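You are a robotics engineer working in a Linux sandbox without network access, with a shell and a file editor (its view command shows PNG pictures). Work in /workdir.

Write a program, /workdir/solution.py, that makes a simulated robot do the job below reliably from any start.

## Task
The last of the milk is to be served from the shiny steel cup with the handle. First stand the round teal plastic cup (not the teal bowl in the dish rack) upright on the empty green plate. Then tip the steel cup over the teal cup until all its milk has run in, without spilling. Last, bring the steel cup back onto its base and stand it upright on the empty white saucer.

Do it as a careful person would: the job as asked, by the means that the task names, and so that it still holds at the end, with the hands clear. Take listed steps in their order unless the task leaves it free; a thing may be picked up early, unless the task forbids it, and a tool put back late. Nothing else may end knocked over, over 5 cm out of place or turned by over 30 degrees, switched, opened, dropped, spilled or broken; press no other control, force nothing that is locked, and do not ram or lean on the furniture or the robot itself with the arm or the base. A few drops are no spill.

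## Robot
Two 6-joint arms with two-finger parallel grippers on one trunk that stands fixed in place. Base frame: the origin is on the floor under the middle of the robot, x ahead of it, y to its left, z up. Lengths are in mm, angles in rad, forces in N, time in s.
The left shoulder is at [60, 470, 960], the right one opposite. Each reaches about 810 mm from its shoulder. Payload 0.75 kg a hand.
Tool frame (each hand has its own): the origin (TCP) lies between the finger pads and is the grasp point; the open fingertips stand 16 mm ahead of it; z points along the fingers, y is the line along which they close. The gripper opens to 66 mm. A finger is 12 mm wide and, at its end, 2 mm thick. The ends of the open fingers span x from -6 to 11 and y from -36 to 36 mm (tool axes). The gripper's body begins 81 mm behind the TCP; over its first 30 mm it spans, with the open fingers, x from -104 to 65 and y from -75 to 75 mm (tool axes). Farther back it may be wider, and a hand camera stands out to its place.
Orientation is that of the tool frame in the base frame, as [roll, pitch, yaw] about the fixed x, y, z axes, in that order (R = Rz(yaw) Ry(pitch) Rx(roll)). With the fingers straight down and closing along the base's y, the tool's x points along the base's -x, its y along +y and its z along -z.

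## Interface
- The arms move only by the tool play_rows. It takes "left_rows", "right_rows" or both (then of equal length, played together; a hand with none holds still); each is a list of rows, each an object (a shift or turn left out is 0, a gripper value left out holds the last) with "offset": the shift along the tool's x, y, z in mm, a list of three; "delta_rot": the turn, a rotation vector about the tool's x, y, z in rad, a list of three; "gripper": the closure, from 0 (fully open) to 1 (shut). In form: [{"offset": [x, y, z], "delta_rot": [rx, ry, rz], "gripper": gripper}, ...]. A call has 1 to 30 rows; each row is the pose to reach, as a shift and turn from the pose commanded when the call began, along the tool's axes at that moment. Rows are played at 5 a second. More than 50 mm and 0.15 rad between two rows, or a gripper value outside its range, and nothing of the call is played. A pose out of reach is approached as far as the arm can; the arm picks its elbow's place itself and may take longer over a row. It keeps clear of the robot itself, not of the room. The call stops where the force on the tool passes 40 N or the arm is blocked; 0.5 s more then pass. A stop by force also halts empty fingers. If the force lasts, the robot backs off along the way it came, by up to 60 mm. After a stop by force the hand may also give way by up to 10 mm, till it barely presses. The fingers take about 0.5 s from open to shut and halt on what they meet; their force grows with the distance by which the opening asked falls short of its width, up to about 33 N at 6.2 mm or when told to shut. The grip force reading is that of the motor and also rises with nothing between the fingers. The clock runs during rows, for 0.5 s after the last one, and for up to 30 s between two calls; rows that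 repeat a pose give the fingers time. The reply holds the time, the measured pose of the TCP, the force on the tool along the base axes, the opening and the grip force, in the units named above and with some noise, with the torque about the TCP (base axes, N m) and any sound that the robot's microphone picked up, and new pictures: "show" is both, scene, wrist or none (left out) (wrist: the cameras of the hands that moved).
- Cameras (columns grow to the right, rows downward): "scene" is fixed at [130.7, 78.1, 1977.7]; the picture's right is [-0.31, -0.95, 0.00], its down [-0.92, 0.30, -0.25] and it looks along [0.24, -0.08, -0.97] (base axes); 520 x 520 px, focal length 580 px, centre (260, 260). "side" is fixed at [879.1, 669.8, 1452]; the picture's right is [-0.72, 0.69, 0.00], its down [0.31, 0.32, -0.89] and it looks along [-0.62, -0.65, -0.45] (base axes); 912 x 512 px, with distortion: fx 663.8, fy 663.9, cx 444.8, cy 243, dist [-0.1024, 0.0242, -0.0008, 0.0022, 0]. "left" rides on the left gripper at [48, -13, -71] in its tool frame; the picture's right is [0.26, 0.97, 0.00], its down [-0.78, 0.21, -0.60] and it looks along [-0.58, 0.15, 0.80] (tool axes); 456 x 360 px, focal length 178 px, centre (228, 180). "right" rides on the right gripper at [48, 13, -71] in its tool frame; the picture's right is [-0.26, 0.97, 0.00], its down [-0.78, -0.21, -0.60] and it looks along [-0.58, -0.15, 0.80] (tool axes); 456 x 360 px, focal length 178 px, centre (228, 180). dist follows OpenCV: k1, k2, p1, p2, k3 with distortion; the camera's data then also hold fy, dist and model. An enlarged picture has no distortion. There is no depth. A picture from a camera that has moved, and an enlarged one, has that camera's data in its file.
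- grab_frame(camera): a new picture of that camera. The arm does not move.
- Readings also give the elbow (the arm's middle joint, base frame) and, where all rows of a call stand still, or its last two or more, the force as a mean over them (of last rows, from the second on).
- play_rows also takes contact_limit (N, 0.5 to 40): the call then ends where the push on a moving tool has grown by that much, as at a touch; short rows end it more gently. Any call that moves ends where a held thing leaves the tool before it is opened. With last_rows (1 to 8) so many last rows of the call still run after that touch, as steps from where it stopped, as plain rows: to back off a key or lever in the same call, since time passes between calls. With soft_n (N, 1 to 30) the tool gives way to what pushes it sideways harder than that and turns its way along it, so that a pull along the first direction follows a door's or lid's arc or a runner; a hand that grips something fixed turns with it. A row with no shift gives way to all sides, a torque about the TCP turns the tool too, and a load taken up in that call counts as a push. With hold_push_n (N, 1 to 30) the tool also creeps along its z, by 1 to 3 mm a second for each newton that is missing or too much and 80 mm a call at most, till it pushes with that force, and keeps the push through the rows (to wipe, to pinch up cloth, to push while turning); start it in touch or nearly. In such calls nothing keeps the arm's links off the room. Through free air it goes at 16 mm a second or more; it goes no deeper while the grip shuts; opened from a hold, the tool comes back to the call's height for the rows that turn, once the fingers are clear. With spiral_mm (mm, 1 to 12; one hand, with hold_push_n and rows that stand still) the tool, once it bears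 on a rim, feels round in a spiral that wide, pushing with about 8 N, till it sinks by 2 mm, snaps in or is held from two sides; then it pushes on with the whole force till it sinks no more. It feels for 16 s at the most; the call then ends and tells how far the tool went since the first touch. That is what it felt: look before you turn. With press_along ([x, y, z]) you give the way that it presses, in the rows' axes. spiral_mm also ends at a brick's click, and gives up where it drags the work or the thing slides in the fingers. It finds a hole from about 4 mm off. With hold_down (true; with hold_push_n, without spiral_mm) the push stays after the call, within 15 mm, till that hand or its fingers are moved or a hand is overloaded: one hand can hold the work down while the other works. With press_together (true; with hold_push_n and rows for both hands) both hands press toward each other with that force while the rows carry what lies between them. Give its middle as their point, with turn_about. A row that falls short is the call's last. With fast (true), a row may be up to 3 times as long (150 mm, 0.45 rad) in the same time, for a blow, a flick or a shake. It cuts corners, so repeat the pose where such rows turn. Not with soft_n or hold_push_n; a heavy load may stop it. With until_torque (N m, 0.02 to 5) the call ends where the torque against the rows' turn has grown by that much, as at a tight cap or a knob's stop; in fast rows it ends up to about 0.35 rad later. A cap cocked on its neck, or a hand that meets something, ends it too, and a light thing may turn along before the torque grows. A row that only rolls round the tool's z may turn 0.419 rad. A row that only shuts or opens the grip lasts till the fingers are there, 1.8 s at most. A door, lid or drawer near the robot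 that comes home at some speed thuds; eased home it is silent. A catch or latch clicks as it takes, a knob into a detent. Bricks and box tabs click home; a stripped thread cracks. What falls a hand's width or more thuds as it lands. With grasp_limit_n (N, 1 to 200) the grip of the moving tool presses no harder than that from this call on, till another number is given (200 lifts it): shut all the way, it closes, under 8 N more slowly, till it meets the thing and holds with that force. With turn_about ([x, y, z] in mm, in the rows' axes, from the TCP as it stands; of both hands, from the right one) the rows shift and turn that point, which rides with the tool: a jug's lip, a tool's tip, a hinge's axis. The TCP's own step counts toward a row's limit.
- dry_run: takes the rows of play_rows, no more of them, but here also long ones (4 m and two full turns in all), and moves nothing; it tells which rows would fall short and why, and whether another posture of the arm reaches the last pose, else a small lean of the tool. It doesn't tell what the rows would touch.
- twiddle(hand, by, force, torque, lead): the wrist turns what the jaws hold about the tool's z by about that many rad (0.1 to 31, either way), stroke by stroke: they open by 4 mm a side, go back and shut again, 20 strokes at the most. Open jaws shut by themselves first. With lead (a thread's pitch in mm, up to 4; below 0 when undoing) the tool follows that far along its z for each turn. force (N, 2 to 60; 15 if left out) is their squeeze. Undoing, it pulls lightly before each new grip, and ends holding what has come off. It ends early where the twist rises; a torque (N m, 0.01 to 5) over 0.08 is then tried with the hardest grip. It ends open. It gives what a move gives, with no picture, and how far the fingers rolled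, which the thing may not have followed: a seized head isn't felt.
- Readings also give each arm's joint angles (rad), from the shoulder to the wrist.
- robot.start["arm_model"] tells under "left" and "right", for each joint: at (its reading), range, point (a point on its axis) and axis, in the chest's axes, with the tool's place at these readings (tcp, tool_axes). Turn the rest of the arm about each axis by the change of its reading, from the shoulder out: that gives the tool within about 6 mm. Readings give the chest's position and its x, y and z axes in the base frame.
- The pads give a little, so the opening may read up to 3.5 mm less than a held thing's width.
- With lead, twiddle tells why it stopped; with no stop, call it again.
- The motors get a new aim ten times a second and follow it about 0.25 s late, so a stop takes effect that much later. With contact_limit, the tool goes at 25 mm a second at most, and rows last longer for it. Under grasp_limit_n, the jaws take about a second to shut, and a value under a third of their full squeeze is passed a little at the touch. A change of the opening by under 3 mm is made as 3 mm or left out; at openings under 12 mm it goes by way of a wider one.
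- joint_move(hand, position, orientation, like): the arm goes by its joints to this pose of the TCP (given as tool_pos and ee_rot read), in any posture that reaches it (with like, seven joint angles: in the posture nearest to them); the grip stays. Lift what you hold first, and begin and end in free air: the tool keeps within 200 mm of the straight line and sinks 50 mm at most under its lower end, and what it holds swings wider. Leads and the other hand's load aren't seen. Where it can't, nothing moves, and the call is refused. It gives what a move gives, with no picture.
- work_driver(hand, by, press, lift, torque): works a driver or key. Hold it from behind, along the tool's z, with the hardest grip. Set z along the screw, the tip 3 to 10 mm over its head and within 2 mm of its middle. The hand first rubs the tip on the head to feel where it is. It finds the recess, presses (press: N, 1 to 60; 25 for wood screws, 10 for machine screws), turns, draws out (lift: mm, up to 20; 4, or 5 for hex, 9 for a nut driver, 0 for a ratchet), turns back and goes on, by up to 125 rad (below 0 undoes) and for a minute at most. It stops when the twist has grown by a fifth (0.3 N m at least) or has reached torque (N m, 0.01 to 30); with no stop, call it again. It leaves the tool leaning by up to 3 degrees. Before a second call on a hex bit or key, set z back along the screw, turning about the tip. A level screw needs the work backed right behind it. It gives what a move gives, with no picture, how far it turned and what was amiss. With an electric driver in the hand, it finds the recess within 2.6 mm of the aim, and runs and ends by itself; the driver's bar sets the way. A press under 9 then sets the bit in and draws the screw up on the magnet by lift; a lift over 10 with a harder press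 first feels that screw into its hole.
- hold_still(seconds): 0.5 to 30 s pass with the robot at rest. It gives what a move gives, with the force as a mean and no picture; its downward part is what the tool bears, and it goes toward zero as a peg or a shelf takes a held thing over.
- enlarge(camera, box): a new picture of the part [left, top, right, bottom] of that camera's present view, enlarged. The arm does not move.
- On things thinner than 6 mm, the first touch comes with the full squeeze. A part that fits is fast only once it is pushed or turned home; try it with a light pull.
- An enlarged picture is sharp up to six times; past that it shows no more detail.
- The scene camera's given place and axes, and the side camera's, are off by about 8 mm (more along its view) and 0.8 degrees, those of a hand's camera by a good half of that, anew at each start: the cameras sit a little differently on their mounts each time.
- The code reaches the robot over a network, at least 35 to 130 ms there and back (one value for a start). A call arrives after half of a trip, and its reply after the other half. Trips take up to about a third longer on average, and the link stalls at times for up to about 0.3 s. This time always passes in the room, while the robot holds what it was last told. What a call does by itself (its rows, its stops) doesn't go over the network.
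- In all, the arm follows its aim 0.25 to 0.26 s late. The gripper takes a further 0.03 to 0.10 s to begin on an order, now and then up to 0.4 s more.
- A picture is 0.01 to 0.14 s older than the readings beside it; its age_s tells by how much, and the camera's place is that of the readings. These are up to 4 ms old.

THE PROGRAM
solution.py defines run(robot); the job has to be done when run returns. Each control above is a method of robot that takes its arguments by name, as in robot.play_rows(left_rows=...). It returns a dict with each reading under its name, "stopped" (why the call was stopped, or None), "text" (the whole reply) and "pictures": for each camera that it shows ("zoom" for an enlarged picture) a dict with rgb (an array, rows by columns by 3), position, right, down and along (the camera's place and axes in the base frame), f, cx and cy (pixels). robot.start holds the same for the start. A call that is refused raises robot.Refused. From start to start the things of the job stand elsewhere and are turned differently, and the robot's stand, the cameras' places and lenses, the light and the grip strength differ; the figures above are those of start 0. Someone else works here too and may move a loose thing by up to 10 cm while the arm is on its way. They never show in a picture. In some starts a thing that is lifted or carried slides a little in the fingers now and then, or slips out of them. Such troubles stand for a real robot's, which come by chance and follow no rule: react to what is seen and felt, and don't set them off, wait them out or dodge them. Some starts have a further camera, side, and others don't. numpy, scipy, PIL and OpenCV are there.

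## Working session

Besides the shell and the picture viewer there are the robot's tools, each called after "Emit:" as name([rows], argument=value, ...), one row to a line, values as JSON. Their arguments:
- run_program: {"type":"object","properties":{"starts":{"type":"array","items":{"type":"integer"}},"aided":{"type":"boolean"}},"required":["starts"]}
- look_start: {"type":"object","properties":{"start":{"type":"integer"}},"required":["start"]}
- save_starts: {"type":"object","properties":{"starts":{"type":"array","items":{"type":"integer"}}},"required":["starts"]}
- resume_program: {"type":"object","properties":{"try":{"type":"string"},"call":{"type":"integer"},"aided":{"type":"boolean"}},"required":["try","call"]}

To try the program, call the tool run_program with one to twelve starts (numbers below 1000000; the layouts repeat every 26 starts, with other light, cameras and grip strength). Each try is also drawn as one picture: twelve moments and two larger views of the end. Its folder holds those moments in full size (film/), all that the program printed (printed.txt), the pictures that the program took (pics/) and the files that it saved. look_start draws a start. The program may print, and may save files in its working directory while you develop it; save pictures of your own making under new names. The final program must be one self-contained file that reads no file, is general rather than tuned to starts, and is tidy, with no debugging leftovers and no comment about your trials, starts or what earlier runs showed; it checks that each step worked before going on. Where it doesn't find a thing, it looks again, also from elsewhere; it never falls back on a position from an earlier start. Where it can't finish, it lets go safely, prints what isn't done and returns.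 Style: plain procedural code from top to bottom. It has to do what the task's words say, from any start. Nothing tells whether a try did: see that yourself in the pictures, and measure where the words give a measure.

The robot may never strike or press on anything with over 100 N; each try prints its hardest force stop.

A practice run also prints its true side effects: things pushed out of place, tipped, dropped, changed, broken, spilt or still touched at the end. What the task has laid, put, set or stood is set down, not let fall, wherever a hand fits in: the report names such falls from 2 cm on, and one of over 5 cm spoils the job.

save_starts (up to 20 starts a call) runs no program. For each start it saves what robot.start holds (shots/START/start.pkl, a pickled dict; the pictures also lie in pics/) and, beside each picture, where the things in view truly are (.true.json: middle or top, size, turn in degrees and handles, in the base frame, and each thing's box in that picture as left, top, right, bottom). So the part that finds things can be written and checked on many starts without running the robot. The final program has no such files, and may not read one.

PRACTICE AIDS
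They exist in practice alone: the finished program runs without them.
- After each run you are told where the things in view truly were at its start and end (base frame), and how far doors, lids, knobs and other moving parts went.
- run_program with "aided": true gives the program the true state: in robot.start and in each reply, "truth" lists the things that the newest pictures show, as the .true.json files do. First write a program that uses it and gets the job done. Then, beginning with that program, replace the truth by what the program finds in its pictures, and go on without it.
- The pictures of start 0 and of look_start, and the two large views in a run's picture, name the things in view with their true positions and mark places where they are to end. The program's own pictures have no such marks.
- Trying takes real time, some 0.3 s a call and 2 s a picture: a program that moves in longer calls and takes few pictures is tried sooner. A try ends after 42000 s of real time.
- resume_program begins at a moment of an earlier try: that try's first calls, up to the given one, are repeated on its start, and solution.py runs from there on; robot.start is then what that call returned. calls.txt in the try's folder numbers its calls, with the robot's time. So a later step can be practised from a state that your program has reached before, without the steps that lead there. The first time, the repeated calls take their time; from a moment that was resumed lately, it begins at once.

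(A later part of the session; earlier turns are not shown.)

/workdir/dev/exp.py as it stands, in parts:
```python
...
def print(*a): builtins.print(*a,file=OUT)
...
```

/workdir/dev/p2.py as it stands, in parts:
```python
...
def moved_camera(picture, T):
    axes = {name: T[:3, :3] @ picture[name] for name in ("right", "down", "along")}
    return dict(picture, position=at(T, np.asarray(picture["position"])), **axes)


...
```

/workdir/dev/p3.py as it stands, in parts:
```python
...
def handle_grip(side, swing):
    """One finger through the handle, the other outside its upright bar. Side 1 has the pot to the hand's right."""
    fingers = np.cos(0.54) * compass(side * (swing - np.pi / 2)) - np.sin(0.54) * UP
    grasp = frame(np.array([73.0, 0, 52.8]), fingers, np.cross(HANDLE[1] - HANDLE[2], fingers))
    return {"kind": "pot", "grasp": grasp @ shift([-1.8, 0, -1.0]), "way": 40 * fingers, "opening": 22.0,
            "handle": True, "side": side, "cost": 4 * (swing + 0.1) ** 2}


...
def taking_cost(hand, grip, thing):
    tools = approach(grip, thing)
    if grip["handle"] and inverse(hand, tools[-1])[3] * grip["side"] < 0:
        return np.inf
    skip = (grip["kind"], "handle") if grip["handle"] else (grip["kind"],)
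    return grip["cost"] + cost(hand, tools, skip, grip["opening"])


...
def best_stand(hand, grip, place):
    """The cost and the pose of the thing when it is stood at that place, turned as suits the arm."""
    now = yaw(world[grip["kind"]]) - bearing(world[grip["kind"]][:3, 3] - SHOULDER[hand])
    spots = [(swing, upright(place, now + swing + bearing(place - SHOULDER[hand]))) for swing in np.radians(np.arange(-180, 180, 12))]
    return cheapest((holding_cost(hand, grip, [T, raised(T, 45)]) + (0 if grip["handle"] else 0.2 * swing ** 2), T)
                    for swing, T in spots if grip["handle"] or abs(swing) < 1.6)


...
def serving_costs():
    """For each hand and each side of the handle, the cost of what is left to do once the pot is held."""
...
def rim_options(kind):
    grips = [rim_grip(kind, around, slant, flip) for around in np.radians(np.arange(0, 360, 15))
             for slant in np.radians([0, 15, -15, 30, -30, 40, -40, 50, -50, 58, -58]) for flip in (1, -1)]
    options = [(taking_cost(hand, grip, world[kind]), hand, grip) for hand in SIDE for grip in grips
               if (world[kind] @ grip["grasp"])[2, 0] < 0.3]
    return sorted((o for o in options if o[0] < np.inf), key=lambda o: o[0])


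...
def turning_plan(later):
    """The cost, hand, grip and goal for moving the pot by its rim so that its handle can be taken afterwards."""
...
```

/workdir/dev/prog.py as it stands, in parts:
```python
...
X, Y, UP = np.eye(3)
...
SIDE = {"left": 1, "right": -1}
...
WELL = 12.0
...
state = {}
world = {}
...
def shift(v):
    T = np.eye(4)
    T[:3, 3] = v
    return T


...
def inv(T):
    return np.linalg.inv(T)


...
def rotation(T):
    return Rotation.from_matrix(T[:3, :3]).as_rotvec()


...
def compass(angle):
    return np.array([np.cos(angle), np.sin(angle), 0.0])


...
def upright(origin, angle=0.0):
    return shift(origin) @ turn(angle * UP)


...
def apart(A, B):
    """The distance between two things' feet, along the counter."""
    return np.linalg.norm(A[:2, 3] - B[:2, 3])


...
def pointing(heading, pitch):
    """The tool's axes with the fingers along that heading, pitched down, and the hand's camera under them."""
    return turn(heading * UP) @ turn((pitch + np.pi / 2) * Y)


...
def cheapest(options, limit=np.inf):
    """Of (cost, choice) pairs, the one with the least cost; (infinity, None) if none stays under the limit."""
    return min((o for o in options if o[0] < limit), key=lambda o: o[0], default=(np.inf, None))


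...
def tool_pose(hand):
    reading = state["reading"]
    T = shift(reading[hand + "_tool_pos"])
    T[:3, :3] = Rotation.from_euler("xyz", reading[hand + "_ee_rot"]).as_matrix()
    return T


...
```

```bash
cd /workdir && cat dev/p3.py
```

```text
# ---------------------------------------------------------------- grasps and plans

def rim_grip(kind, around, slant, flip):
    """One finger inside the wall and one outside; slant leans the hand along the wall for a longer reach."""
    (low_r, low_z), (top_r, top_z) = SHAPES[kind]["outline"][-2:]
    out, along = compass(around), compass(around + np.pi / 2)
    down = unit((low_r - top_r) * out + (low_z - top_z) * UP)
    depth, a = 22 - 7 * abs(slant), abs(slant)
    back = 5.5 * np.cos(a) + (depth + 5.5 * np.sin(a)) * np.tan(a + 0.29)
    front = 5.5 * np.cos(a) + max(depth * np.tan(0.29 - a), 0)
    radius = (top_r + np.sqrt(max(top_r ** 2 - (back + front) ** 2 / 4, 0))) / 2 - 1
    tip = top_z * UP + radius * out + depth * down + np.sign(slant) * (back - front) / 2 * along
    grasp = frame(tip, np.cos(slant) * down + np.sin(slant) * along, flip * np.cross(down, along))
    return {"kind": kind, "grasp": grasp @ shift([-2.5, 0, -16]), "way": (depth + 22) * down, "opening": 30.0,
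            "handle": False, "cost": 0.8 * slant ** 2}


def handle_grip(side, swing):
    """One finger through the handle, the other outside its upright bar. Side 1 has the pot to the hand's right."""
    fingers = np.cos(0.54) * compass(side * (swing - np.pi / 2)) - np.sin(0.54) * UP
    grasp = frame(np.array([73.0, 0, 52.8]), fingers, np.cross(HANDLE[1] - HANDLE[2], fingers))
    return {"kind": "pot", "grasp": grasp @ shift([-1.8, 0, -1.0]), "way": 40 * fingers, "opening": 22.0,
            "handle": True, "side": side, "cost": 4 * (swing + 0.1) ** 2}


def approach(grip, thing):
    """The tool's poses on its way in: for a look from afar, for a close look, at the ready and in the grasp."""
    tool = thing @ grip["grasp"]
    ready = thing @ shift(-grip["way"]) @ grip["grasp"]
    close = raised(ready @ shift(-15 * UP), 25)
    return [looking(tool, middle(grip["kind"], thing), 215), close, ready, tool]


def taking_cost(hand, grip, thing):
    tools = approach(grip, thing)
    if grip["handle"] and inverse(hand, tools[-1])[3] * grip["side"] < 0:
        return np.inf
    skip = (grip["kind"], "handle") if grip["handle"] else (grip["kind"],)
    return grip["cost"] + cost(hand, tools, skip, grip["opening"])


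def own(grip):
    return ("pot", "handle") if grip["kind"] == "pot" else ("cup",)


def holding_cost(hand, grip, things):
    """The cost of holding the thing in these poses."""
    tools = [T @ grip["grasp"] for T in things]
    if grip["handle"] and any(inverse(hand, tool)[3] * grip["side"] < 0 for tool in tools):
        return np.inf
    return cost(hand, tools, own(grip), grip["opening"])


def best_stand(hand, grip, place):
    """The cost and the pose of the thing when it is stood at that place, turned as suits the arm."""
    now = yaw(world[grip["kind"]]) - bearing(world[grip["kind"]][:3, 3] - SHOULDER[hand])
    spots = [(swing, upright(place, now + swing + bearing(place - SHOULDER[hand]))) for swing in np.radians(np.arange(-180, 180, 12))]
    return cheapest((holding_cost(hand, grip, [T, raised(T, 45)]) + (0 if grip["handle"] else 0.2 * swing ** 2), T)
                    for swing, T in spots if grip["handle"] or abs(swing) < 1.6)


def tipped(grasp, cup, heading, tilt, gap):
    """The pot's pose with its lip a little past the cup's middle and its lowest point that gap above the cup's rim."""
    T = turn(-tilt * Y)
    T = turn((heading - bearing((T @ grasp)[:3, 2])) * UP) @ T
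    place = cup + 8 * np.cross(UP, T[:3, 1]) - at(T, np.array([-29.0, 0, 85]))
    place[2] = cup[2] + 51 + gap - at(T, skin("pot", 24))[:, 2].min()
    return shift(place) @ T


def pour_poses(grip, cup, heading):
    return [tipped(grip["grasp"], cup, heading, np.radians(tilt), gap) for tilt, gap in ((0, 25), (45, 25), (70, 8), (95, 8), (122, 8))]


def best_pour(hand, grip, cup):
    """The cost of pouring, and the heading of the hand for it."""
    headings = bearing(cup - SHOULDER[hand]) + grip["side"] * np.radians(np.arange(16, 95, 8))
    return cheapest((holding_cost(hand, grip, pour_poses(grip, cup, heading)), heading) for heading in headings)


def serving_costs():
    """For each hand and each side of the handle, the cost of what is left to do once the pot is held."""
    costs = {}
    for hand in SIDE:
        for side in (1, -1):
            grip = handle_grip(side, -0.1)
            stand = best_stand(hand, grip, world["saucer"][:3, 3] + WELL * UP)[0]
            costs[hand, side] = stand if state["poured"] else best_pour(hand, grip, world["cup"][:3, 3])[0] + min(stand, 6)
    return costs


def rim_options(kind):
    grips = [rim_grip(kind, around, slant, flip) for around in np.radians(np.arange(0, 360, 15))
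             for slant in np.radians([0, 15, -15, 30, -30, 40, -40, 50, -50, 58, -58]) for flip in (1, -1)]
    options = [(taking_cost(hand, grip, world[kind]), hand, grip) for hand in SIDE for grip in grips
               if (world[kind] @ grip["grasp"])[2, 0] < 0.3]
    return sorted((o for o in options if o[0] < np.inf), key=lambda o: o[0])


def free_places(kind):
    """Places with room for the thing: where it is, and on the way from there to the middle of the work."""
    here = np.r_[world[kind][:2, 3], COUNTER]
    goals = [world["plate"][:3, 3], (world["plate"][:3, 3] + world["saucer"][:3, 3]) / 2, np.array([540, 0, COUNTER])]
    places = [here] + [here + unit(goal - here + 1e-6 * X) * d for goal in goals for d in (45, 90, 140, 220)]
    return [p for p in places if p[0] > 330 and room(p[None], 50, (kind, "handle") if kind == "pot" else (kind,)) > 8]


def turning_plan(later):
    """The cost, hand, grip and goal for moving the pot by its rim so that its handle can be taken afterwards."""
    pot, goals = world.pop("pot"), []
    try:
        world["pot"] = pot
        for place in free_places("pot"):
            for swing in np.radians(np.arange(-168, 170, 12)):
                world["pot"] = goal = upright(place, yaw(pot) + swing)
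                worth = min(later[hand, side] + min(taking_cost(hand, handle_grip(side, -0.1), goal),
                                                    8 - 3 * np.cos(yaw(goal) - bearing(place - SHOULDER[hand]) - side * 2.25))
                            for hand, side in later)
                if room(at(goal, HANDLE), HANDLE_RADIUS, ("pot", "handle")) > 8:
                    goals.append((worth + 0.15 * swing ** 2 + apart(goal, pot) / 400, goal))
    finally:
        world["pot"] = pot
    best = (np.inf, None)
    for bound, hand, grip, goal in sorted(((a + b, hand, grip, goal) for a, hand, grip in rim_options("pot")[:80]
                                           for b, goal in goals), key=lambda o: o[0]):
        if bound >= best[0]:
            break
        way = [raised(T, 15) for T in [pot] + between(pot, goal, 100, 0.6)]
        if slack(inverse(hand, goal @ grip["grasp"])).min() > 0:
            best = cheapest([best, (bound + holding_cost(hand, grip, way + [raised(goal, 45)]), (hand, grip, goal))])
    return best


# ---------------------------------------------------------------- taking, carrying and putting down

def take(hand, grip):
    """Goes in by three looks, each nearer than the last, and closes the fingers."""
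    kind, thing = grip["kind"], world[grip["kind"]]
    if opening_of(hand) < 60:
        open_to(hand, 66)
    travel(hand, approach(grip, thing)[0])
    seen = None
    for stage, (reach, tilt) in enumerate(((40, 0.06), (16, 0.03), (10, 0.02))):
        if stage == 2:
            open_to(hand, grip["opening"])
        if stage:
            state["way out"] = (hand, 0 * UP)
            line(hand, approach(grip, thing)[stage], 12)
            settle(hand, approach(grip, thing)[stage], 4)
        seen = sight(hand, kind, seen if stage else thing, reach, stage > 0, tilt)
        if seen is None or apart(seen, thing) > 45 or kind == "pot" and np.cos(yaw(seen) - yaw(thing)) < np.cos(0.45):
            if seen is not None:
                note(kind, seen)
            raise Trouble(f"the {NAMES[kind]} is not where it was")
        thing = seen if kind == "pot" else seen @ turn((yaw(thing) - yaw(seen)) * UP)
    ready, tool = approach(grip, thing)[2:]
    settle(hand, ready)
    state["way out"] = (hand, -thing[:3, :3] @ grip["way"])
    line(hand, shift(0.3 * state["way out"][1]) @ tool, 7)
    line(hand, tool, 4)
    settle(hand, tool, 3.5)
    open_to(hand, 0, grasp_limit_n=14 if kind == "cup" else 200)
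    tool = tool_pose(hand)
    thing = turn_about(tool[:3, 3], -lean(thing)) @ thing
    state["held"] = dict(grip, hand=hand, grasp=inv(thing) @ tool, level=thing[2, 3] - world[kind][2, 3])
    state["way out"] = None
    check_hold()


def check_hold():
    held = state["held"]
    if held["kind"] == "pot" and opening_of(held["hand"]) < (4.5 if held["handle"] else 0.8):
        raise Trouble("the steel cup is not in the fingers")


def held_pose():
    held = state["held"]
    return tool_pose(held["hand"]) @ inv(held["grasp"])


def carry(goal):
    """Takes what is held to a pose, as low over the counter as the things on it allow."""
    held, start = state["held"], held_pose()
    hand, grasp, level = held["hand"], held["grasp"], held["level"]
    body = np.vstack([skin(held["kind"], 12), HANDLE]) if held["kind"] == "pot" else skin("cup", 12)
    options = []
    for height in (16, 40, 60, 85, 115):
        first, last = (raised(T, max(COUNTER + level + height - T[2, 3], 0)) for T in (start, goal))
        first = shift(first[:3, 3]) @ turn(yaw(first) * UP)
        way = [raised(T, -level) for T in between(first, last, 20, 0.15)]
        free = min(min(room(at(T, body), 0, own(held)), clearance(hand, T @ grasp, own(held))) for T in way)
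        reached = min(slack(inverse(hand, raised(T, level) @ grasp)).min() for T in way) > -0.08
        options.append((height / 100 + max(12 - free, 0) if reached else np.inf, (first, last)))
    choice = cheapest(options, 9)[1]
    if choice is None:
        raise Trouble(f"there is no clear way for the {NAMES[held['kind']]}")
    line(hand, choice[0] @ grasp, 6)
    settle(hand, choice[0] @ grasp, 5)
    check_hold()
    trace(hand, [T @ grasp for T in between(held_pose(), choice[1], 14, 0.07) + between(choice[1], goal, 8, 0.05)])
    settle(hand, goal @ grasp, 4)
    check_hold()


def let_go():
    """Opens the fingers a little and draws the hand back the way it came."""
    held, state["held"] = state["held"], None
    state["way out"] = (held["hand"], -(tool_pose(held["hand"]) @ inv(held["grasp"]))[:3, :3] @ held["way"])
    open_to(held["hand"], held["opening"] + 2)
    back_off()


def back_off():
    (hand, way), state["way out"] = state["way out"], None
    start = tool_pose(hand)
    out = shift(1.15 * way) @ start
    clear = shift(20 * unit(SHOULDER[hand] - out[:3, 3]) + 45 * UP) @ out
    trace(hand, between(start, out, 7, 0.1) + between(out, clear, 15, 0.1))
    open_to(hand, 66)


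def put_down(spot):
    """Lowers what is held till the arm no longer sinks, so that it stands before the fingers open."""
    held = state["held"]
    hand, bottom = held["hand"], spot[2, 3] - (2 if held["kind"] == "cup" else 14)
    line(hand, raised(spot, 4) @ held["grasp"], 4)
    short = 0.0
    for _ in range(12):
        before = held_pose()[2, 3]
        if short > 5.5 or before < bottom:
            break
        line(hand, shift(-3 * UP) @ tool_pose(hand), 3)
        short = max(short + 2.3 - (before - held_pose()[2, 3]), 0)
    note(held["kind"], held_pose())
    let_go()


def put_aside():
    """Stands what is held on a free place of the counter."""
    held = state["held"]
    note(held["kind"], held_pose())
    places = [p + held["level"] * UP for p in free_places(held["kind"])]
    options = [(price + np.linalg.norm(T[:3, 3] - held_pose()[:3, 3]) / 200 + abs(T[1, 3]) / 150 * state["poured"], T)
               for price, T in (best_stand(held["hand"], held, p) for p in places) if T is not None]
    spot = cheapest(options)[1]
    if spot is None:
        raise Trouble(f"there is no free place for the {NAMES[held['kind']]}")
    carry(raised(spot, 16))
    put_down(spot)


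# ---------------------------------------------------------------- one hand's camera guides the other hand

def post_watch(things, point, away=np.zeros(3)):
    """Brings the free hand's camera to where it will see the held thing in these poses, if it can not along away."""
    held = state["held"]
    eye, options = OTHER[held["hand"]], []
    points, radii = map(np.concatenate, zip(*(balls(held["hand"], T @ held["grasp"]) for T in things)))
    for swing in np.radians(np.arange(-75, 76, 15)):
        for pitch, distance in ((0.7, 270), (0.9, 270), (0.7, 340), (0.9, 340), (0.6, 420)):
            heading = bearing(point - SHOULDER[eye]) + swing
            tool = looking(pointing(heading, pitch), point, distance)
            mine, my_radii = balls(eye, tool, 66.0)
            gap = np.min(np.linalg.norm(mine[:, None] - points, axis=2) - my_radii[:, None] - radii)
            ray = unit(at(tool, np.array([48.0, 0, -71])) - point)
            nearer = (points - point) @ ray > 30
            aside = np.linalg.norm(np.cross(points - point, ray), axis=1) - radii
            hidden = np.sum(np.maximum(1 - aside[nearer] / 70, 0) ** 2) / len(things)
            if gap > 50:
                options.append((cost(eye, [tool], opening=66.0) + hidden + distance / 200 + max(compass(heading) @ away, 0), tool))
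    tool = cheapest(options)[1]
    if tool is None:
        raise Trouble("the free hand finds no place to watch from")
    travel(eye, tool)
    return eye


def spot_base(eye, base):
    """What the held thing is to be brought over, as the watching camera sees it."""
    in_hand = [(state["held"]["kind"], held_pose())] if apart(held_pose(), world[base]) < 200 else []
    seen = sight(eye, base, world[base], 45, behind=[(kind, T) for kind, T in in_hand if (T[:3, 3] - world[base][:3, 3]) @ lens(eye)["along"] < 0])
    if seen is None:
        raise Trouble(f"the {NAMES[base]} is not where it was")
    return seen


def guide(eye, base, seen_base, place, reach):
    """Measures how the held thing lies to its base. Corrects the grasp, and returns the base's place for the holding arm."""
    held, thing = state["held"], held_pose()
    to_eye = shift(seen_base[:3, 3]) @ turn(lean(seen_base))
    seen = sight(eye, held["kind"], to_eye @ shift(-place) @ thing, reach, held["kind"] == "pot", 0.12)
    if seen is None:
        raise Trouble(f"the {NAMES[held['kind']]} is not seen in the hand")
    if sight(eye, base, seen_base, 6, True, 0.02, [(held["kind"], seen)]) is None:
        raise Trouble(f"the {NAMES[base]} is not where it was")
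    relative, tool = inv(to_eye) @ seen, tool_pose(held["hand"])
    if held["kind"] == "cup":
        relative = relative @ turn((yaw(thing) - yaw(relative)) * UP)
    thing = turn_about(tool[:3, 3], rotation(relative @ inv(thing))) @ thing
    held["grasp"] = inv(thing) @ tool
    return thing[:3, 3] - relative[:3, 3]


def stand_on(dish):
    """Stands what is held in the middle of a dish, and checks that it stays there."""
    held = state["held"]
    hand, kind = held["hand"], held["kind"]
    spot = best_stand(hand, held, world[dish][:3, 3] + WELL * UP)[1]
    if spot is None:
        raise Trouble(f"the {hand} arm does not reach the {NAMES[dish]}")
    eye = post_watch([spot, raised(spot, 30)], spot[:3, 3] + 35 * UP)
    seen_dish = spot_base(eye, dish)
    note(dish, seen_dish)
    place = world[dish][:3, 3] + held["level"] * UP
    carry(upright(place + 42 * UP, yaw(spot)))
    for reach in (40, 14, 14, 14, 14):
        place = guide(eye, dish, seen_dish, place, reach)
        spot = upright(place + WELL * UP, yaw(spot))
        if steps(held_pose(), raised(spot, 14), 5, 0.06) == 1 and apart(held_pose(), spot) < 3.5:
            break
        line(hand, raised(spot, 14) @ held["grasp"], 6)
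        settle(hand, raised(spot, 14) @ held["grasp"])
    put_down(spot)
    seen = sight(eye, kind, seen_dish @ upright(WELL * UP, yaw(spot) - yaw(seen_dish)), 25, kind == "pot")
    if seen is None or seen[:3, 2] @ seen_dish[:3, 2] < np.cos(0.2):
        raise Trouble(f"the {NAMES[kind]} is not seen upright on the {NAMES[dish]}")


# ---------------------------------------------------------------- the job

def tip(cup, heading, tilts, gaps):
    held = state["held"]
    trace(held["hand"], [tipped(held["grasp"], cup, heading, np.radians(tilt), gap) @ held["grasp"] for tilt, gap in zip(tilts, gaps)])
    check_hold()


def pour():
    """Tips the pot slowly and low over the cup, so that the milk does not splash, till well past where it is empty."""
    held = state["held"]
    hand, heading = held["hand"], best_pour(held["hand"], held, world["cup"][:3, 3])[1]
    if heading is None:
        raise Trouble(f"the {hand} arm does not reach the teal cup")
    poses = pour_poses(held, world["cup"][:3, 3], heading)
    eye = post_watch(poses, world["cup"][:3, 3] + 75 * UP, np.cross(UP, poses[2][:3, 1]))
    seen_cup = spot_base(eye, "cup")
    note("cup", seen_cup)
    cup = world["cup"][:3, 3] + held["level"] * UP
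    carry(tipped(held["grasp"], cup, heading, 0.0, 28))
    tilt, gap = 0, 28
    try:
        cup = guide(eye, "cup", seen_cup, cup, 40)
        for goal, goal_gap, rows in ((45, 22, 20), (56, 9, 8), (68, 8, 14), (80, 8, 22), (92, 8, 22), (106, 8, 20), (120, 8, 12)):
            tilts, gaps, tilt, gap = np.linspace(tilt, goal, rows + 1)[1:], np.linspace(gap, goal_gap, rows + 1)[1:], goal, goal_gap
            tip(cup, heading, tilts, gaps)
            cup = guide(eye, "cup", seen_cup, cup, 20)
            if tilt < 60 or tilt > 110:
                settle(hand, tipped(held["grasp"], cup, heading, np.radians(tilt), gap) @ held["grasp"], 3)
        state["reading"] = state["robot"].hold_still(seconds=4)
        state["poured"] = held_pose()[2, 2] < np.cos(np.radians(113))
    finally:
        if opening_of(hand) > 4.5:
            tilt = np.degrees(np.arccos(held_pose()[2, 2]))
            tip(cup, heading, np.r_[[tilt] * 4, np.linspace(tilt, 0, int(tilt / 4) + 2)], [18, 24] + [30] * 60)
    if not state["poured"]:
        raise Trouble("the steel cup was not tipped far enough")


def cup_to_plate():
    options = [(price + best_stand(hand, grip, world["plate"][:3, 3] + WELL * UP)[0], (hand, grip))
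               for price, hand, grip in rim_options("cup")[:40]]
    choice = cheapest(options)[1]
    if choice is None:
        raise Trouble("neither arm reaches both the teal cup and the green plate")
    take(*choice)
    stand_on("plate")


def serve():
    """Takes the pot by its handle, pours if that is still to do, and stands it on the saucer; or first turns it round."""
    later = serving_costs()
    price, choice = cheapest((later[hand, side] + taking_cost(hand, handle_grip(side, swing), world["pot"]), (hand, handle_grip(side, swing)))
                             for hand, side in later for swing in (-0.36, -0.23, -0.1, 0.03, 0.16))
    if price > min(later.values()) + 1.0:
        turning_price, turning = turning_plan(later)
        if turning_price + 1.0 + state["turns"] < price:
            hand, grip, goal = turning
            take(hand, grip)
            goal = raised(goal, state["held"]["level"])
            carry(raised(goal, 16))
            put_down(goal)
            state["turns"] += 1
            return
    if choice is None:
        raise Trouble("neither arm can take the steel cup and do the rest with it")
    take(*choice)
    if not state["poured"]:
        pour()
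    stand_on("saucer")


def clear_hands():
    """Puts down what is still held and takes both hands away from the things."""
    if state["held"]:
        try:
            check_hold()
            put_aside()
        except Trouble:
            if state["held"]:
                let_go()
    if state["way out"]:
        back_off()
    for hand in SIDE:
        park(hand)


def run(robot):
    state.update(robot=robot, reading=robot.start, held=None, poured=False, turns=0, drift={hand: np.zeros(6) for hand in SIDE})
    state["way out"] = None
    state["lens"] = {hand: moved_camera(robot.start["pictures"][hand], inv(tool_pose(hand))) for hand in SIDE}
    state["lens"]["scene"] = robot.start["pictures"]["scene"]
    world.clear()
    for hand in SIDE:
        calibrate(hand)
    for _ in range(12):
        try:
            clear_hands()
            for kind in ("plate", "saucer", "cup", "pot"):
                find(kind)
            if not stands_on("cup", "plate"):
                cup_to_plate()
            elif not state["poured"] or not stands_on("pot", "saucer"):
                serve()
            else:
                print("Done: the milk is in the teal cup on the green plate, and the steel cup stands on the saucer.")
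                return
        except (Trouble, robot.Refused) as trouble:
            print("Trying again, because", trouble)
    clear_hands()
    print("Not done")
```

View /workdir/start0/pics/000_scene.png

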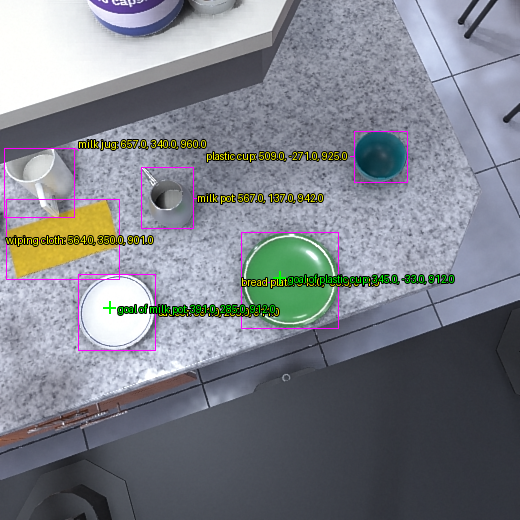

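View /workdir/start0/pics/000_side.png

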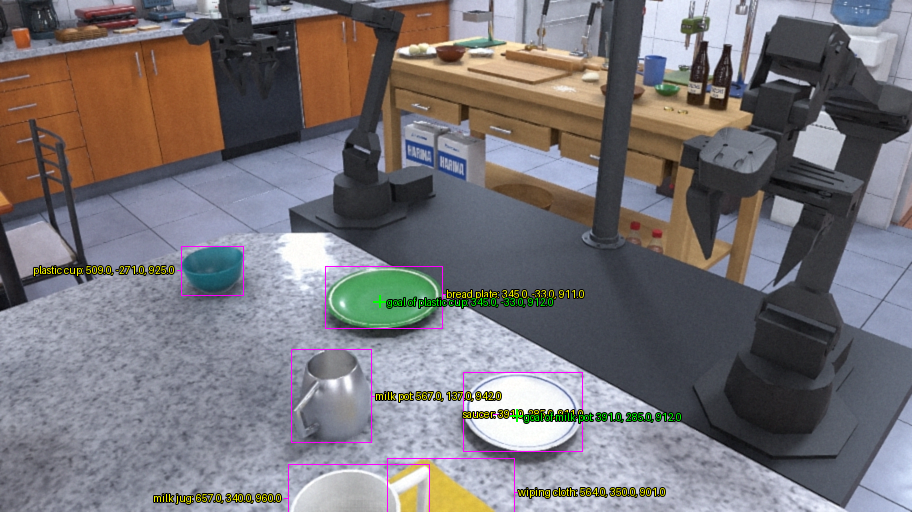

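```bash
cd /workdir && cat dev/dbg.py dev/sheet.py; ls shots/0 shots/0/pics; python3 -c "
import json;d=json.load(open('shots/0/pics/'+[f for f in __import__('os').listdir('shots/0/pics') if 'scene' in f and 'true' in f][0]));print(json.dumps(d)[:2500])"; python3 -c "
import pickle;s=pickle.load(open('shots/0/start.pkl','rb'));print(s.keys());print(s['pictures'].keys());print({k:(v if k!='rgb' else v.shape) for k,v in s['pictures']['left'].items()})"
```

```text
import sys,glob,json
sys.path.insert(0,'dev')
from sheet import sheet
NAMES={'cup':'plastic cup','plate':'bread plate','saucer':'saucer','pot':'milk pot'}
def true_place(kind,things):
    t=[t for t in things if t['name']==NAMES[kind]][0]
    if kind=='pot':
        a=np.radians(t['yaw']+180); c=np.array(t['centre'])-18*np.array([np.cos(a),np.sin(a),0])
    else: a=np.radians(t['yaw']); c=np.array(t['centre'],float)
    c[2]=t['foot_top_z'][0]
    return c,rz(a)
def overlay(pic,kind,place,k=2,d=None,crop=True,handle=True):
    im=cv2.resize(pic['rgb'][:,:,::-1],None,fx=k,fy=k,interpolation=cv2.INTER_CUBIC); U=[]
    for a,b,s,n in contours(kind,place,pic,handle):
        uv=project(pic,place[0]+(a+b)/2@place[1].T); U.append(uv)
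    U=np.vstack(U)
    for i,u in enumerate((U+0.5)*k-0.5):
        col=(0,0,255) if d is None or len(d['good'])!=len(U) or not d['good'][i] else (0,255,0)
        cv2.circle(im,(int(u[0]*16),int(u[1]*16)),16,col,-1,cv2.LINE_AA,4)
    if crop:
        lo=np.maximum((U.min(0)-12)*k,0).astype(int); hi=np.maximum(((U.max(0)+12)*k).astype(int),lo+10); cr=im[lo[1]:hi[1],lo[0]:hi[0]]
        if cr.size: im=cr
    return im
def loadpic(path):
    p={k:(np.array(v) if isinstance(v,list) else v) for k,v in json.load(open(path+'.json')).items()}; p['rgb']=cv2.imread(path+'.png')[:,:,::-1].copy(); return p
def things_of(i): return json.load(open(f'shots/{i%26}/pics/000_scene.true.json'))['things']
import sys,pickle,cv2,numpy as np,glob
def sheet(ims,out,w=456,h=360,cols=4,labels=None):
    T=[]
    for i,im in enumerate(ims):
        s=min(w/im.shape[1],h/im.shape[0]); r=cv2.resize(im,None,fx=s,fy=s,interpolation=cv2.INTER_AREA if s<1 else cv2.INTER_CUBIC)[:h,:w]
        t=np.zeros((h,w,3),np.uint8); t[:r.shape[0],:r.shape[1]]=r
        if labels: cv2.putText(t,str(labels[i]),(4,16),0,0.55,(0,0,255),2)
        T.append(t)
    while len(T)%cols: T.append(np.zeros((h,w,3),np.uint8))
    cv2.imwrite(out,np.vstack([np.hstack(T[i:i+cols]) for i in range(0,len(T),cols)]))
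if __name__=='__main__':
    L=pickle.load(open(glob.glob(f'runs/{sys.argv[1]}_*/log.pkl')[0],'rb'))
    cols=int(sys.argv[2]) if len(sys.argv)>2 else 4
    idx=eval(sys.argv[3]) if len(sys.argv)>3 else range(len(L))
    w=int(sys.argv[4]) if len(sys.argv)>4 else 456
    sheet([L[i]['pic']['rgb'][:,:,::-1] for i in idx],'view/a.png',w=w,h=int(w*360/456),cols=cols,labels=[f"{i} {L[i]['cam']} {L[i]['tag']}" for i in idx])
shots/0:
pics
start.pkl

shots/0/pics:
000_left.json
000_left.png
000_left.true.json
000_right.json
000_right.png
000_right.true.json
000_scene.json
000_scene.png
000_scene.true.json
000_side.json
000_side.png
000_side.true.json
{"time_s": 0.0, "things": [{"name": "plastic cup", "centre": [509.0, -271.0, 925.0], "size": [100.0, 95.0, 51.0], "yaw": 111.0, "tilt": 0, "foot_top_z": [900.0, 951.0], "box": [354, 131, 407, 182]}, {"name": "bread plate", "centre": [345.0, -33.0, 911.0], "size": [180.0, 180.0, 23.0], "yaw": 155.0, "tilt": 0, "foot_top_z": [900.0, 923.0], "box": [241, 232, 338, 328]}, {"name": "milk pot", "centre": [567.0, 137.0, 942.0], "size": [120.0, 84.0, 85.0], "yaw": -159.0, "tilt": 0, "foot_top_z": [900.0, 985.0], "box": [141, 167, 193, 228]}, {"name": "saucer", "centre": [391.0, 285.0, 911.0], "size": [140.0, 140.0, 23.0], "yaw": -105.0, "tilt": 0, "foot_top_z": [900.0, 923.0], "box": [78, 274, 155, 350]}, {"name": "wiping cloth", "centre": [564.0, 350.0, 901.0], "corners": [[613.0, 249.0, 901.0], [616.0, 450.0, 901.0], [516.0, 451.0, 901.0], [514.0, 253.0, 901.0]], "top_z": 908.0, "own_corners": [[516.0, 451.0, 901.0], [514.0, 253.0, 901.0], [519.0, 250.0, 903.0], [517.0, 449.0, 904.0]], "lies_open": 0.53, "box": [6, 199, 119, 279]}, {"name": "strawberry", "centre": [625.0, 514.0, 917.0], "size": [38.0, 30.0, 26.0], "yaw": -91.0, "tilt":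 15, "foot_top_z": [898.0, 935.0]}, {"name": "fruit dish", "centre": [640.0, 510.0, 921.0], "size": [120.0, 114.0, 41.0], "yaw": -90.0, "tilt": 0, "foot_top_z": [900.0, 941.0]}, {"name": "strawberry", "centre": [657.0, 510.0, 920.0], "size": [40.0, 32.0, 27.0], "yaw": -90.0, "tilt": 0, "foot_top_z": [906.0, 933.0]}, {"name": "pestle", "centre": [620.0, 680.0, 970.0], "size": [46.0, 46.0, 140.0], "yaw": -90.0, "tilt": 0, "foot_top_z": [900.0, 1040.0]}, {"name": "milk jug", "centre": [657.0, 340.0, 960.0], "size": [137.0, 86.0, 120.0], "yaw": 0.0, "tilt": 0, "foot_top_z": [900.0, 1020.0], "box": [4, 148, 74, 217]}]}
dict_keys(['stopped', 'text', 'clock', 'left_tool_pos', 'left_ee_rot', 'left_ft_force', 'left_moment', 'left_opening', 'left_grasp_force', 'left_joint angles', 'left_elbow', 'right_tool_pos', 'right_ee_rot', 'right_ft_force', 'right_moment', 'right_opening', 'right_grasp_force', 'right_joint angles', 'right_elbow', 'chest position', 'chest axes', 'pictures', 'arm_model'])
dict_keys(['scene', 'right', 'left', 'side'])
{'position': array([ 251.6,  456.9, 1229.9]), 'right': array([-2.533e-01,  9.674e-01,  1.000e-04]), 'down': array([0.7811, 0.2044, 0.5901]), 'along': array([ 0.5708,  0.1495, -0.8074]), 'f': 177.5, 'cx': 228.0, 'cy': 180.0, 'age_s': 0.039, 'rgb': (360, 456, 3)}
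```

```bash
cd /workdir && cat > dev/off.py <<'EOF'
import sys,json,pickle,time
sys.path.insert(0,'dev')
import numpy as np
import prog as P
from prog import *
TN={'cup':'plastic cup','plate':'bread plate','saucer':'saucer','pot':'milk pot'}
def true_pose(kind,things):
    t=[t for t in things if t['name']==TN[kind]]
    if not t: return None
    t=t[0]
    if kind=='pot':
        a=np.radians(t['yaw']+180); c=np.array(t['centre'])-18*compass(a)
    else: a=np.radians(t['yaw']); c=np.array(t['centre'],float)
    c[2]=t['foot_top_z'][0]
    return upright(c,a)
def things_of(i):
    out={}
    import glob
    for f in sorted(glob.glob(f'shots/{i}/pics/*.true.json')):
        for t in json.load(open(f))['things']: out.setdefault(t['name'],t)
    return list(out.values())
def fake(hand,tool):
    state['reading'][hand+'_tool_pos']=tool[:3,3].copy()
    state['reading'][hand+'_ee_rot']=Rotation.from_matrix(tool[:3,:3]).as_euler('xyz')
def setup(i):
    s=pickle.load(open(f'shots/{i}/start.pkl','rb'))
    state.update(reading=dict(s),held=None,poured=False,turns=0,drift={h:np.zeros(6) for h in SIDE})
    state['lens']={h:moved_camera(s['pictures'][h],inv(tool_pose(h))) for h in SIDE}; state['lens']['scene']=s['pictures']['scene']
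    th=things_of(i); world.clear()
    for k in TN: world[k]=true_pose(k,th)
    return s,th
def parked():
    for h in SIDE: fake(h,shift([300,SIDE[h]*470,1160])@pointing(0,1.2))
EOF
cat > dev/t10.py <<'EOF'
from off import *
for i in range(26):
    s,th=setup(i); parked()
    t=time.time()
    ro=rim_options('cup')
    options=[(price+best_stand(hand,grip,world['plate'][:3,3]+WELL*UP)[0],(hand,grip)) for price,hand,grip in ro[:40]]
    c,ch=cheapest(options)
    line1=f"{i:2d} cup {len(ro)} {c:.2f} {ch and ch[0]} t={time.time()-t:.1f}"
    world['cup']=upright(world['plate'][:3,3]+WELL*UP)
    t=time.time()
    later=serving_costs()
    price,choice=cheapest((later[hand,side]+taking_cost(hand,handle_grip(side,swing),world['pot']),(hand,side,swing)) for hand,side in later for swing in (-0.36,-0.23,-0.1,0.03,0.16))
    line1+=f" | later {[round(float(v),2) for v in later.values()]} direct {price:.2f} {choice} t={time.time()-t:.1f}"
    if price>min(later.values())+1.0:
        t=time.time(); tp,tu=turning_plan(later)
        if tu: line1+=f" | turn {tp:.2f} {tu[0]} by {np.degrees(rotation(inv(world['pot'])@tu[2])[2]):.0f} move {apart(tu[2],world['pot']):.0f} t={time.time()-t:.1f}"
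        else: line1+=f" | NO TURN t={time.time()-t:.1f}"
    print(line1,flush=True)
EOF
cat dev/p1.py dev/p2.py dev/p3.py > dev/prog.py; cd /workdir && OMP_NUM_THREADS=1 PYTHONPATH=dev timeout 570 python3 dev/t10.py
```

```text
Traceback (most recent call last):
  File "/workdir/dev/t10.py", line 1, in <module>
    from off import *
  File "/workdir/dev/off.py", line 4, in <module>
    import prog as P
  File "/workdir/dev/prog.py", line 8, in <module>
    import cv2
ModuleNotFoundError: No module named 'cv2'
```

```bash
cd /workdir && echo $PYTHONPATH; which python3; OMP_NUM_THREADS=1 timeout 570 python3 dev/t10.py
```

```text
/bin/python3
 0 cup 161 0.19 right t=0.8 | later [0.0, 0.0, 6.0, 6.0] direct inf None t=0.1 | turn 0.64 left by 72 move 0 t=0.8
 1 cup 36 0.31 right t=0.6 | later [0.0, 0.0, 6.0, 6.0] direct inf None t=0.1 | turn 1.45 left by 96 move 140 t=0.7
 2 cup 37 0.31 right t=0.6 | later [inf, inf, 0.0, 0.0] direct inf None t=0.1 | turn 0.82 left by -48 move 0 t=0.8
 3 cup 51 0.27 right t=0.8 | later [inf, inf, 0.2, 0.2] direct inf None t=0.1 | turn 0.79 right by 36 move 45 t=0.9
 4 cup 83 0.19 right t=0.8 | later [inf, inf, 0.0, 0.0] direct 0.27 ('right', 1, -0.36) t=0.1
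 5 cup 89 0.19 right t=0.7 | later [0.0, 0.0, 6.0, 6.0] direct inf None t=0.1 | turn 1.52 left by -72 move 140 t=0.6
 6 cup 14 0.68 right t=0.4 | later [0.0, 0.0, 0.0, 0.0] direct 0.07 ('left', 1, 0.03) t=0.1
 7 cup 59 0.23 right t=0.7 | later [inf, inf, 0.02, 0.02] direct inf None t=0.1 | turn 1.61 right by 96 move 0 t=0.9
 8 cup 45 0.32 right t=0.7 | later [inf, inf, 0.03, 0.03] direct inf None t=0.1 | turn 2.18 right by 132 move 220 t=0.8
 9 cup 54 0.28 right t=0.8 | later [inf, inf, 0.04, 0.04] direct 0.04 ('right', 1, -0.1) t=0.1
10 cup 73 0.19 right t=0.9 | later [inf, inf, 0.0, 0.0] direct inf None t=0.1 | turn 0.49 left by 24 move 0 t=0.7
11 cup 122 0.19 right t=0.8 | later [0.0, 0.0, 0.0, 0.0] direct inf None t=0.1 | NO TURN t=0.6
12 cup 48 0.31 right t=0.7 | later [0.0, 0.0, 0.0, 0.0] direct inf None t=0.1 | turn 0.70 left by -48 move 0 t=0.7
13 cup 151 0.19 right t=0.7 | later [0.0, 0.0, 6.0, 6.0] direct inf None t=0.1 | turn 6.99 left by 84 move 90 t=0.7
14 cup 78 0.19 right t=0.7 | later [0.0, 0.0, 6.0, 6.0] direct 0.46 ('left', 1, 0.16) t=0.1
15 cup 32 0.47 right t=0.6 | later [0.0, 0.0, 0.04, 0.07] direct 0.00 ('left', -1, -0.1) t=0.1
16 cup 92 0.19 right t=0.7 | later [inf, inf, 0.14, 0.14] direct inf None t=0.1 | turn 1.12 right by -84 move 90 t=0.8
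17 cup 56 0.31 right t=0.7 | later [inf, inf, 0.0, 0.0] direct 0.00 ('right', 1, -0.1) t=0.1
18 cup 83 0.19 right t=0.7 | later [0.0, 0.0, 6.0, 6.0] direct 0.34 ('left', -1, 0.16) t=0.1
19 cup 66 0.23 right t=0.7 | later [inf, inf, 0.0, 0.0] direct inf None t=0.1 | turn 1.16 left by -48 move 90 t=0.8
20 cup 87 0.19 right t=0.8 | later [inf, inf, 0.0, 0.0] direct inf None t=0.1 | turn 7.09 left by 60 move 45 t=1.2
21 cup 93 0.19 right t=0.8 | later [inf, inf, 0.08, 0.08] direct inf None t=0.1 | turn 2.22 right by -108 move 140 t=0.9
22 cup 34 0.47 right t=0.6 | later [0.0, 0.0, 0.0, 0.0] direct inf None t=0.1 | turn 0.63 left by 36 move 45 t=0.6
23 cup 67 0.19 right t=0.8 | later [0.0, 0.0, 0.0, 0.0] direct 0.00 ('left', -1, -0.1) t=0.1
24 cup 30 0.52 right t=0.5 | later [0.0, 0.0, 0.0, 0.0] direct inf None t=0.1 | turn 0.59 left by 84 move 0 t=0.8
25 cup 44 0.31 right t=0.7 | later [inf, inf, 0.0, 0.0] direct inf None t=0.1 | turn 0.81 left by -48 move 0 t=0.9
```

```bash
cd /workdir && python3 - <<'EOF'
import pickle,numpy as np
L=pickle.load(open('runs/007_start0/log.pkl','rb'))
for e in L:
    p=e['pic']; print(e['cam'],e['tag'],p['rgb'].shape,round(p['f'],1),p['cx'],p['cy'],np.round(p['position']), list(p.keys()) if e is L[0] else '')
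EOF
cat dev/exp.py | head -120
```

```text
side pot (514, 912, 3) 1940.4 800.9 -193.4 [ 879.  670. 1452.] ['position', 'right', 'down', 'along', 'f', 'cx', 'cy', 'age_s', 'rgb']
side cup (514, 912, 3) 3367.1 1671.4 92.7 [ 879.  670. 1452.] 
scene pot (520, 520, 3) 2872.4 737.9 554.7 [ 131.   78. 1978.] 
scene cup (520, 520, 3) 3678.1 -424.9 884.6 [ 131.   78. 1978.] 
left fing (360, 456, 3) 355.1 228.0 180.0 [ 362.  339. 1138.] 
left fing (360, 456, 3) 355.1 228.0 180.0 [ 362.  338. 1139.] 
left wide (360, 456, 3) 177.5 228.0 180.0 [ 362.  338. 1139.] 
left pot (360, 456, 3) 481.9 206.3 488.6 [ 425.  202. 1174.] 
left wide (360, 456, 3) 177.5 228.0 180.0 [ 425.  202. 1174.] 
left pot (360, 456, 3) 381.9 202.2 387.2 [ 426.  199. 1101.] 
left wide (360, 456, 3) 177.5 228.0 180.0 [ 426.  199. 1101.] 
left pot (360, 456, 3) 317.5 205.6 321.9 [ 442.  189. 1064.] 
left pot (360, 456, 3) 374.8 209.0 380.0 [ 406.  121. 1097.] 
left pot (360, 456, 3) 374.8 202.7 380.0 [ 487.  256. 1097.] 
right fing (360, 456, 3) 355.1 228.0 180.0 [ 365. -342. 1138.] 
right fing (360, 456, 3) 355.1 228.0 180.0 [ 366. -342. 1138.] 
right wide (360, 456, 3) 177.5 228.0 180.0 [ 366. -342. 1138.] 
right cup (360, 456, 3) 468.0 247.8 474.5 [ 377. -318. 1135.] 
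right wide (360, 456, 3) 177.5 228.0 180.0 [ 377. -318. 1135.] 
right cup (360, 456, 3) 387.4 253.1 392.7 [ 373. -318. 1075.] 
right wide (360, 456, 3) 177.5 228.0 180.0 [ 373. -318. 1075.] 
right cup (360, 456, 3) 317.5 248.6 321.9 [ 392. -310. 1032.] 
right cup (360, 456, 3) 376.6 260.9 381.8 [ 421. -385. 1064.] 
right cup (360, 456, 3) 371.4 255.2 376.5 [ 373. -234. 1064.] 
def intool(pic,read,hand):
    p,R=pose(read,hand); return dict(pic,position=R.T@(pic['position']-p),right=R.T@pic['right'],down=R.T@pic['down'],along=R.T@pic['along'])
def ray(pic,uv): return unit(pic['along']+(uv[0]-pic['cx'])/pic['f']*pic['right']+(uv[1]-pic['cy'])/pic['f']*pic['down'])
def tips(pic,opening):
    g=cv2.GaussianBlur(pic['rgb'].max(2).astype(np.float32),(0,0),0.7); out=[]
    for s in (-1,1):
        inside=project(pic,np.array([8,s*(opening/2+4.5),-6.0])); tip=project(pic,np.array([11,s*(opening/2+1),16.0]))
        d=unit(project(pic,np.array([12,s*(opening/2+0.5),16.0]))-tip)
        k=pic['f']/100
        Y,X=np.indices(g.shape); near=np.hypot(X-tip[0],Y-tip[1])<22*k
        lo,hi=np.percentile(g[near],[4,70]); m=((g<lo+0.35*(hi-lo))&near).astype(np.uint8)
        m=cv2.morphologyEx(m,cv2.MORPH_OPEN,np.ones((3,3),np.uint8))
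        n,lab,st,_=cv2.connectedComponentsWithStats(m); P=np.argwhere(lab==1+np.argmax(st[1:,4]))[:,::-1]
        t=P@d; out.append(P[t>t.max()-1.0].mean(0))
    return out
def calib(pic,read,hand):
    t=intool(pic,read,hand); o=read[hand+'_opening']; A=np.zeros((3,3)); b=np.zeros(3)
    for s,uv in zip((-1,1),tips(t,o)):
        r=ray(t,uv); M=np.eye(3)-np.outer(r,r); A+=M; b+=M@np.array([7.7,s*(o/2+0.45),16.2])
    return np.linalg.solve(A,b)-t['position']
def fixpic(e,off):
    p,R=pose(e['read'],e['cam']); pic=dict(e['pic']); pic['position']=pic['position']+R@off
    m=np.ones(pic['rgb'].shape[:2],np.float32); o=e['read'][e['cam']+'_opening']
    for s in (-1,1):
        uv=project(pic,p+((FINGER+[0,o/2,0])*[1,s,1])@R.T)
        hull=cv2.convexHull(uv.astype(np.int32)); cv2.fillConvexPoly(m,hull,0); cv2.polylines(m,[hull],True,0,int(pic['f']/40)+1)
    pic['mask']=m
    return pic

import builtins
OUT=open('out.txt','w',buffering=1)
def print(*a): builtins.print(*a,file=OUT)
def calibrate(hand):
    sg=1 if hand=='left' else -1
    jgo(hand,np.array([420,sg*330,1070.0]),aim(-sg*0.4,np.radians(85)))
    zoom(hand,[114,90,342,270],'fing'); e=S['log'][-1]; S['off'+hand]=calib(e['pic'],e['read'],hand); print('mount',S['off'+hand].round(1))
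def nowtruth(name='milk pot'):
    for cam in ('side','scene'):
        t=truth(name,S['robot'].grab_frame(camera=cam))
        if t: return t
def measure(hand,kind,place):
    wpeek(hand,place[0]+55*UP,105,kind); pic=fixpic(S['log'][-1],S['off'+hand]); c,R=place
    res=[refine(kind,(x,R),pic,[30,30,30,.06,.06,.1],reaches=(5,4,3,2,1.5,1.2,1.2)) for s,x in search(kind,pic,R,c[:2]-35,c[:2]+35,heights=(-20,-10,0,10,20),count=4,handle=True)]
    q,g=max(res,key=lambda r:r[1]); print('  fit',round(g,2),(q[0]-c).round(1),np.degrees(rotvec(q[1]@R.T)).round(1))
    return q
def frame(z,y):
    z=unit(z); y=unit(y-z*np.dot(y,z)); return np.stack([np.cross(y,z),y,z],1)
def natural(R): return R if R[2,0]<0 else R@rz(np.pi)
def take(hand,gp,gR,opening):
    c,h,a=potof(nowtruth()); place=(c,rz(a))
    g,R=c+place[1]@gp,place[1]@gR
    jgo(hand,g-70*R[:,2]+90*UP,R,grip=0); goto(hand,g-70*R[:,2]+40*UP,R,0)
    q=measure(hand,'pot',place); g,R=q[0]+q[1]@gp,q[1]@gR
    goto(hand,g-50*R[:,2],R,1,step=10)
    q=measure(hand,'pot',q); g,R=q[0]+q[1]@gp,q[1]@gR
    follow(hand,[S['cmd'][hand]]*2,grip=1-opening/66)
    goto(hand,g-12*R[:,2],R,0,step=8); goto(hand,g,R,1,step=4); report(hand,'at')
    peek('side',g,90,'at')
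    follow(hand,[S['cmd'][hand]]*5,grip=1); report(hand,'shut'); print(nowtruth())
    return q
```

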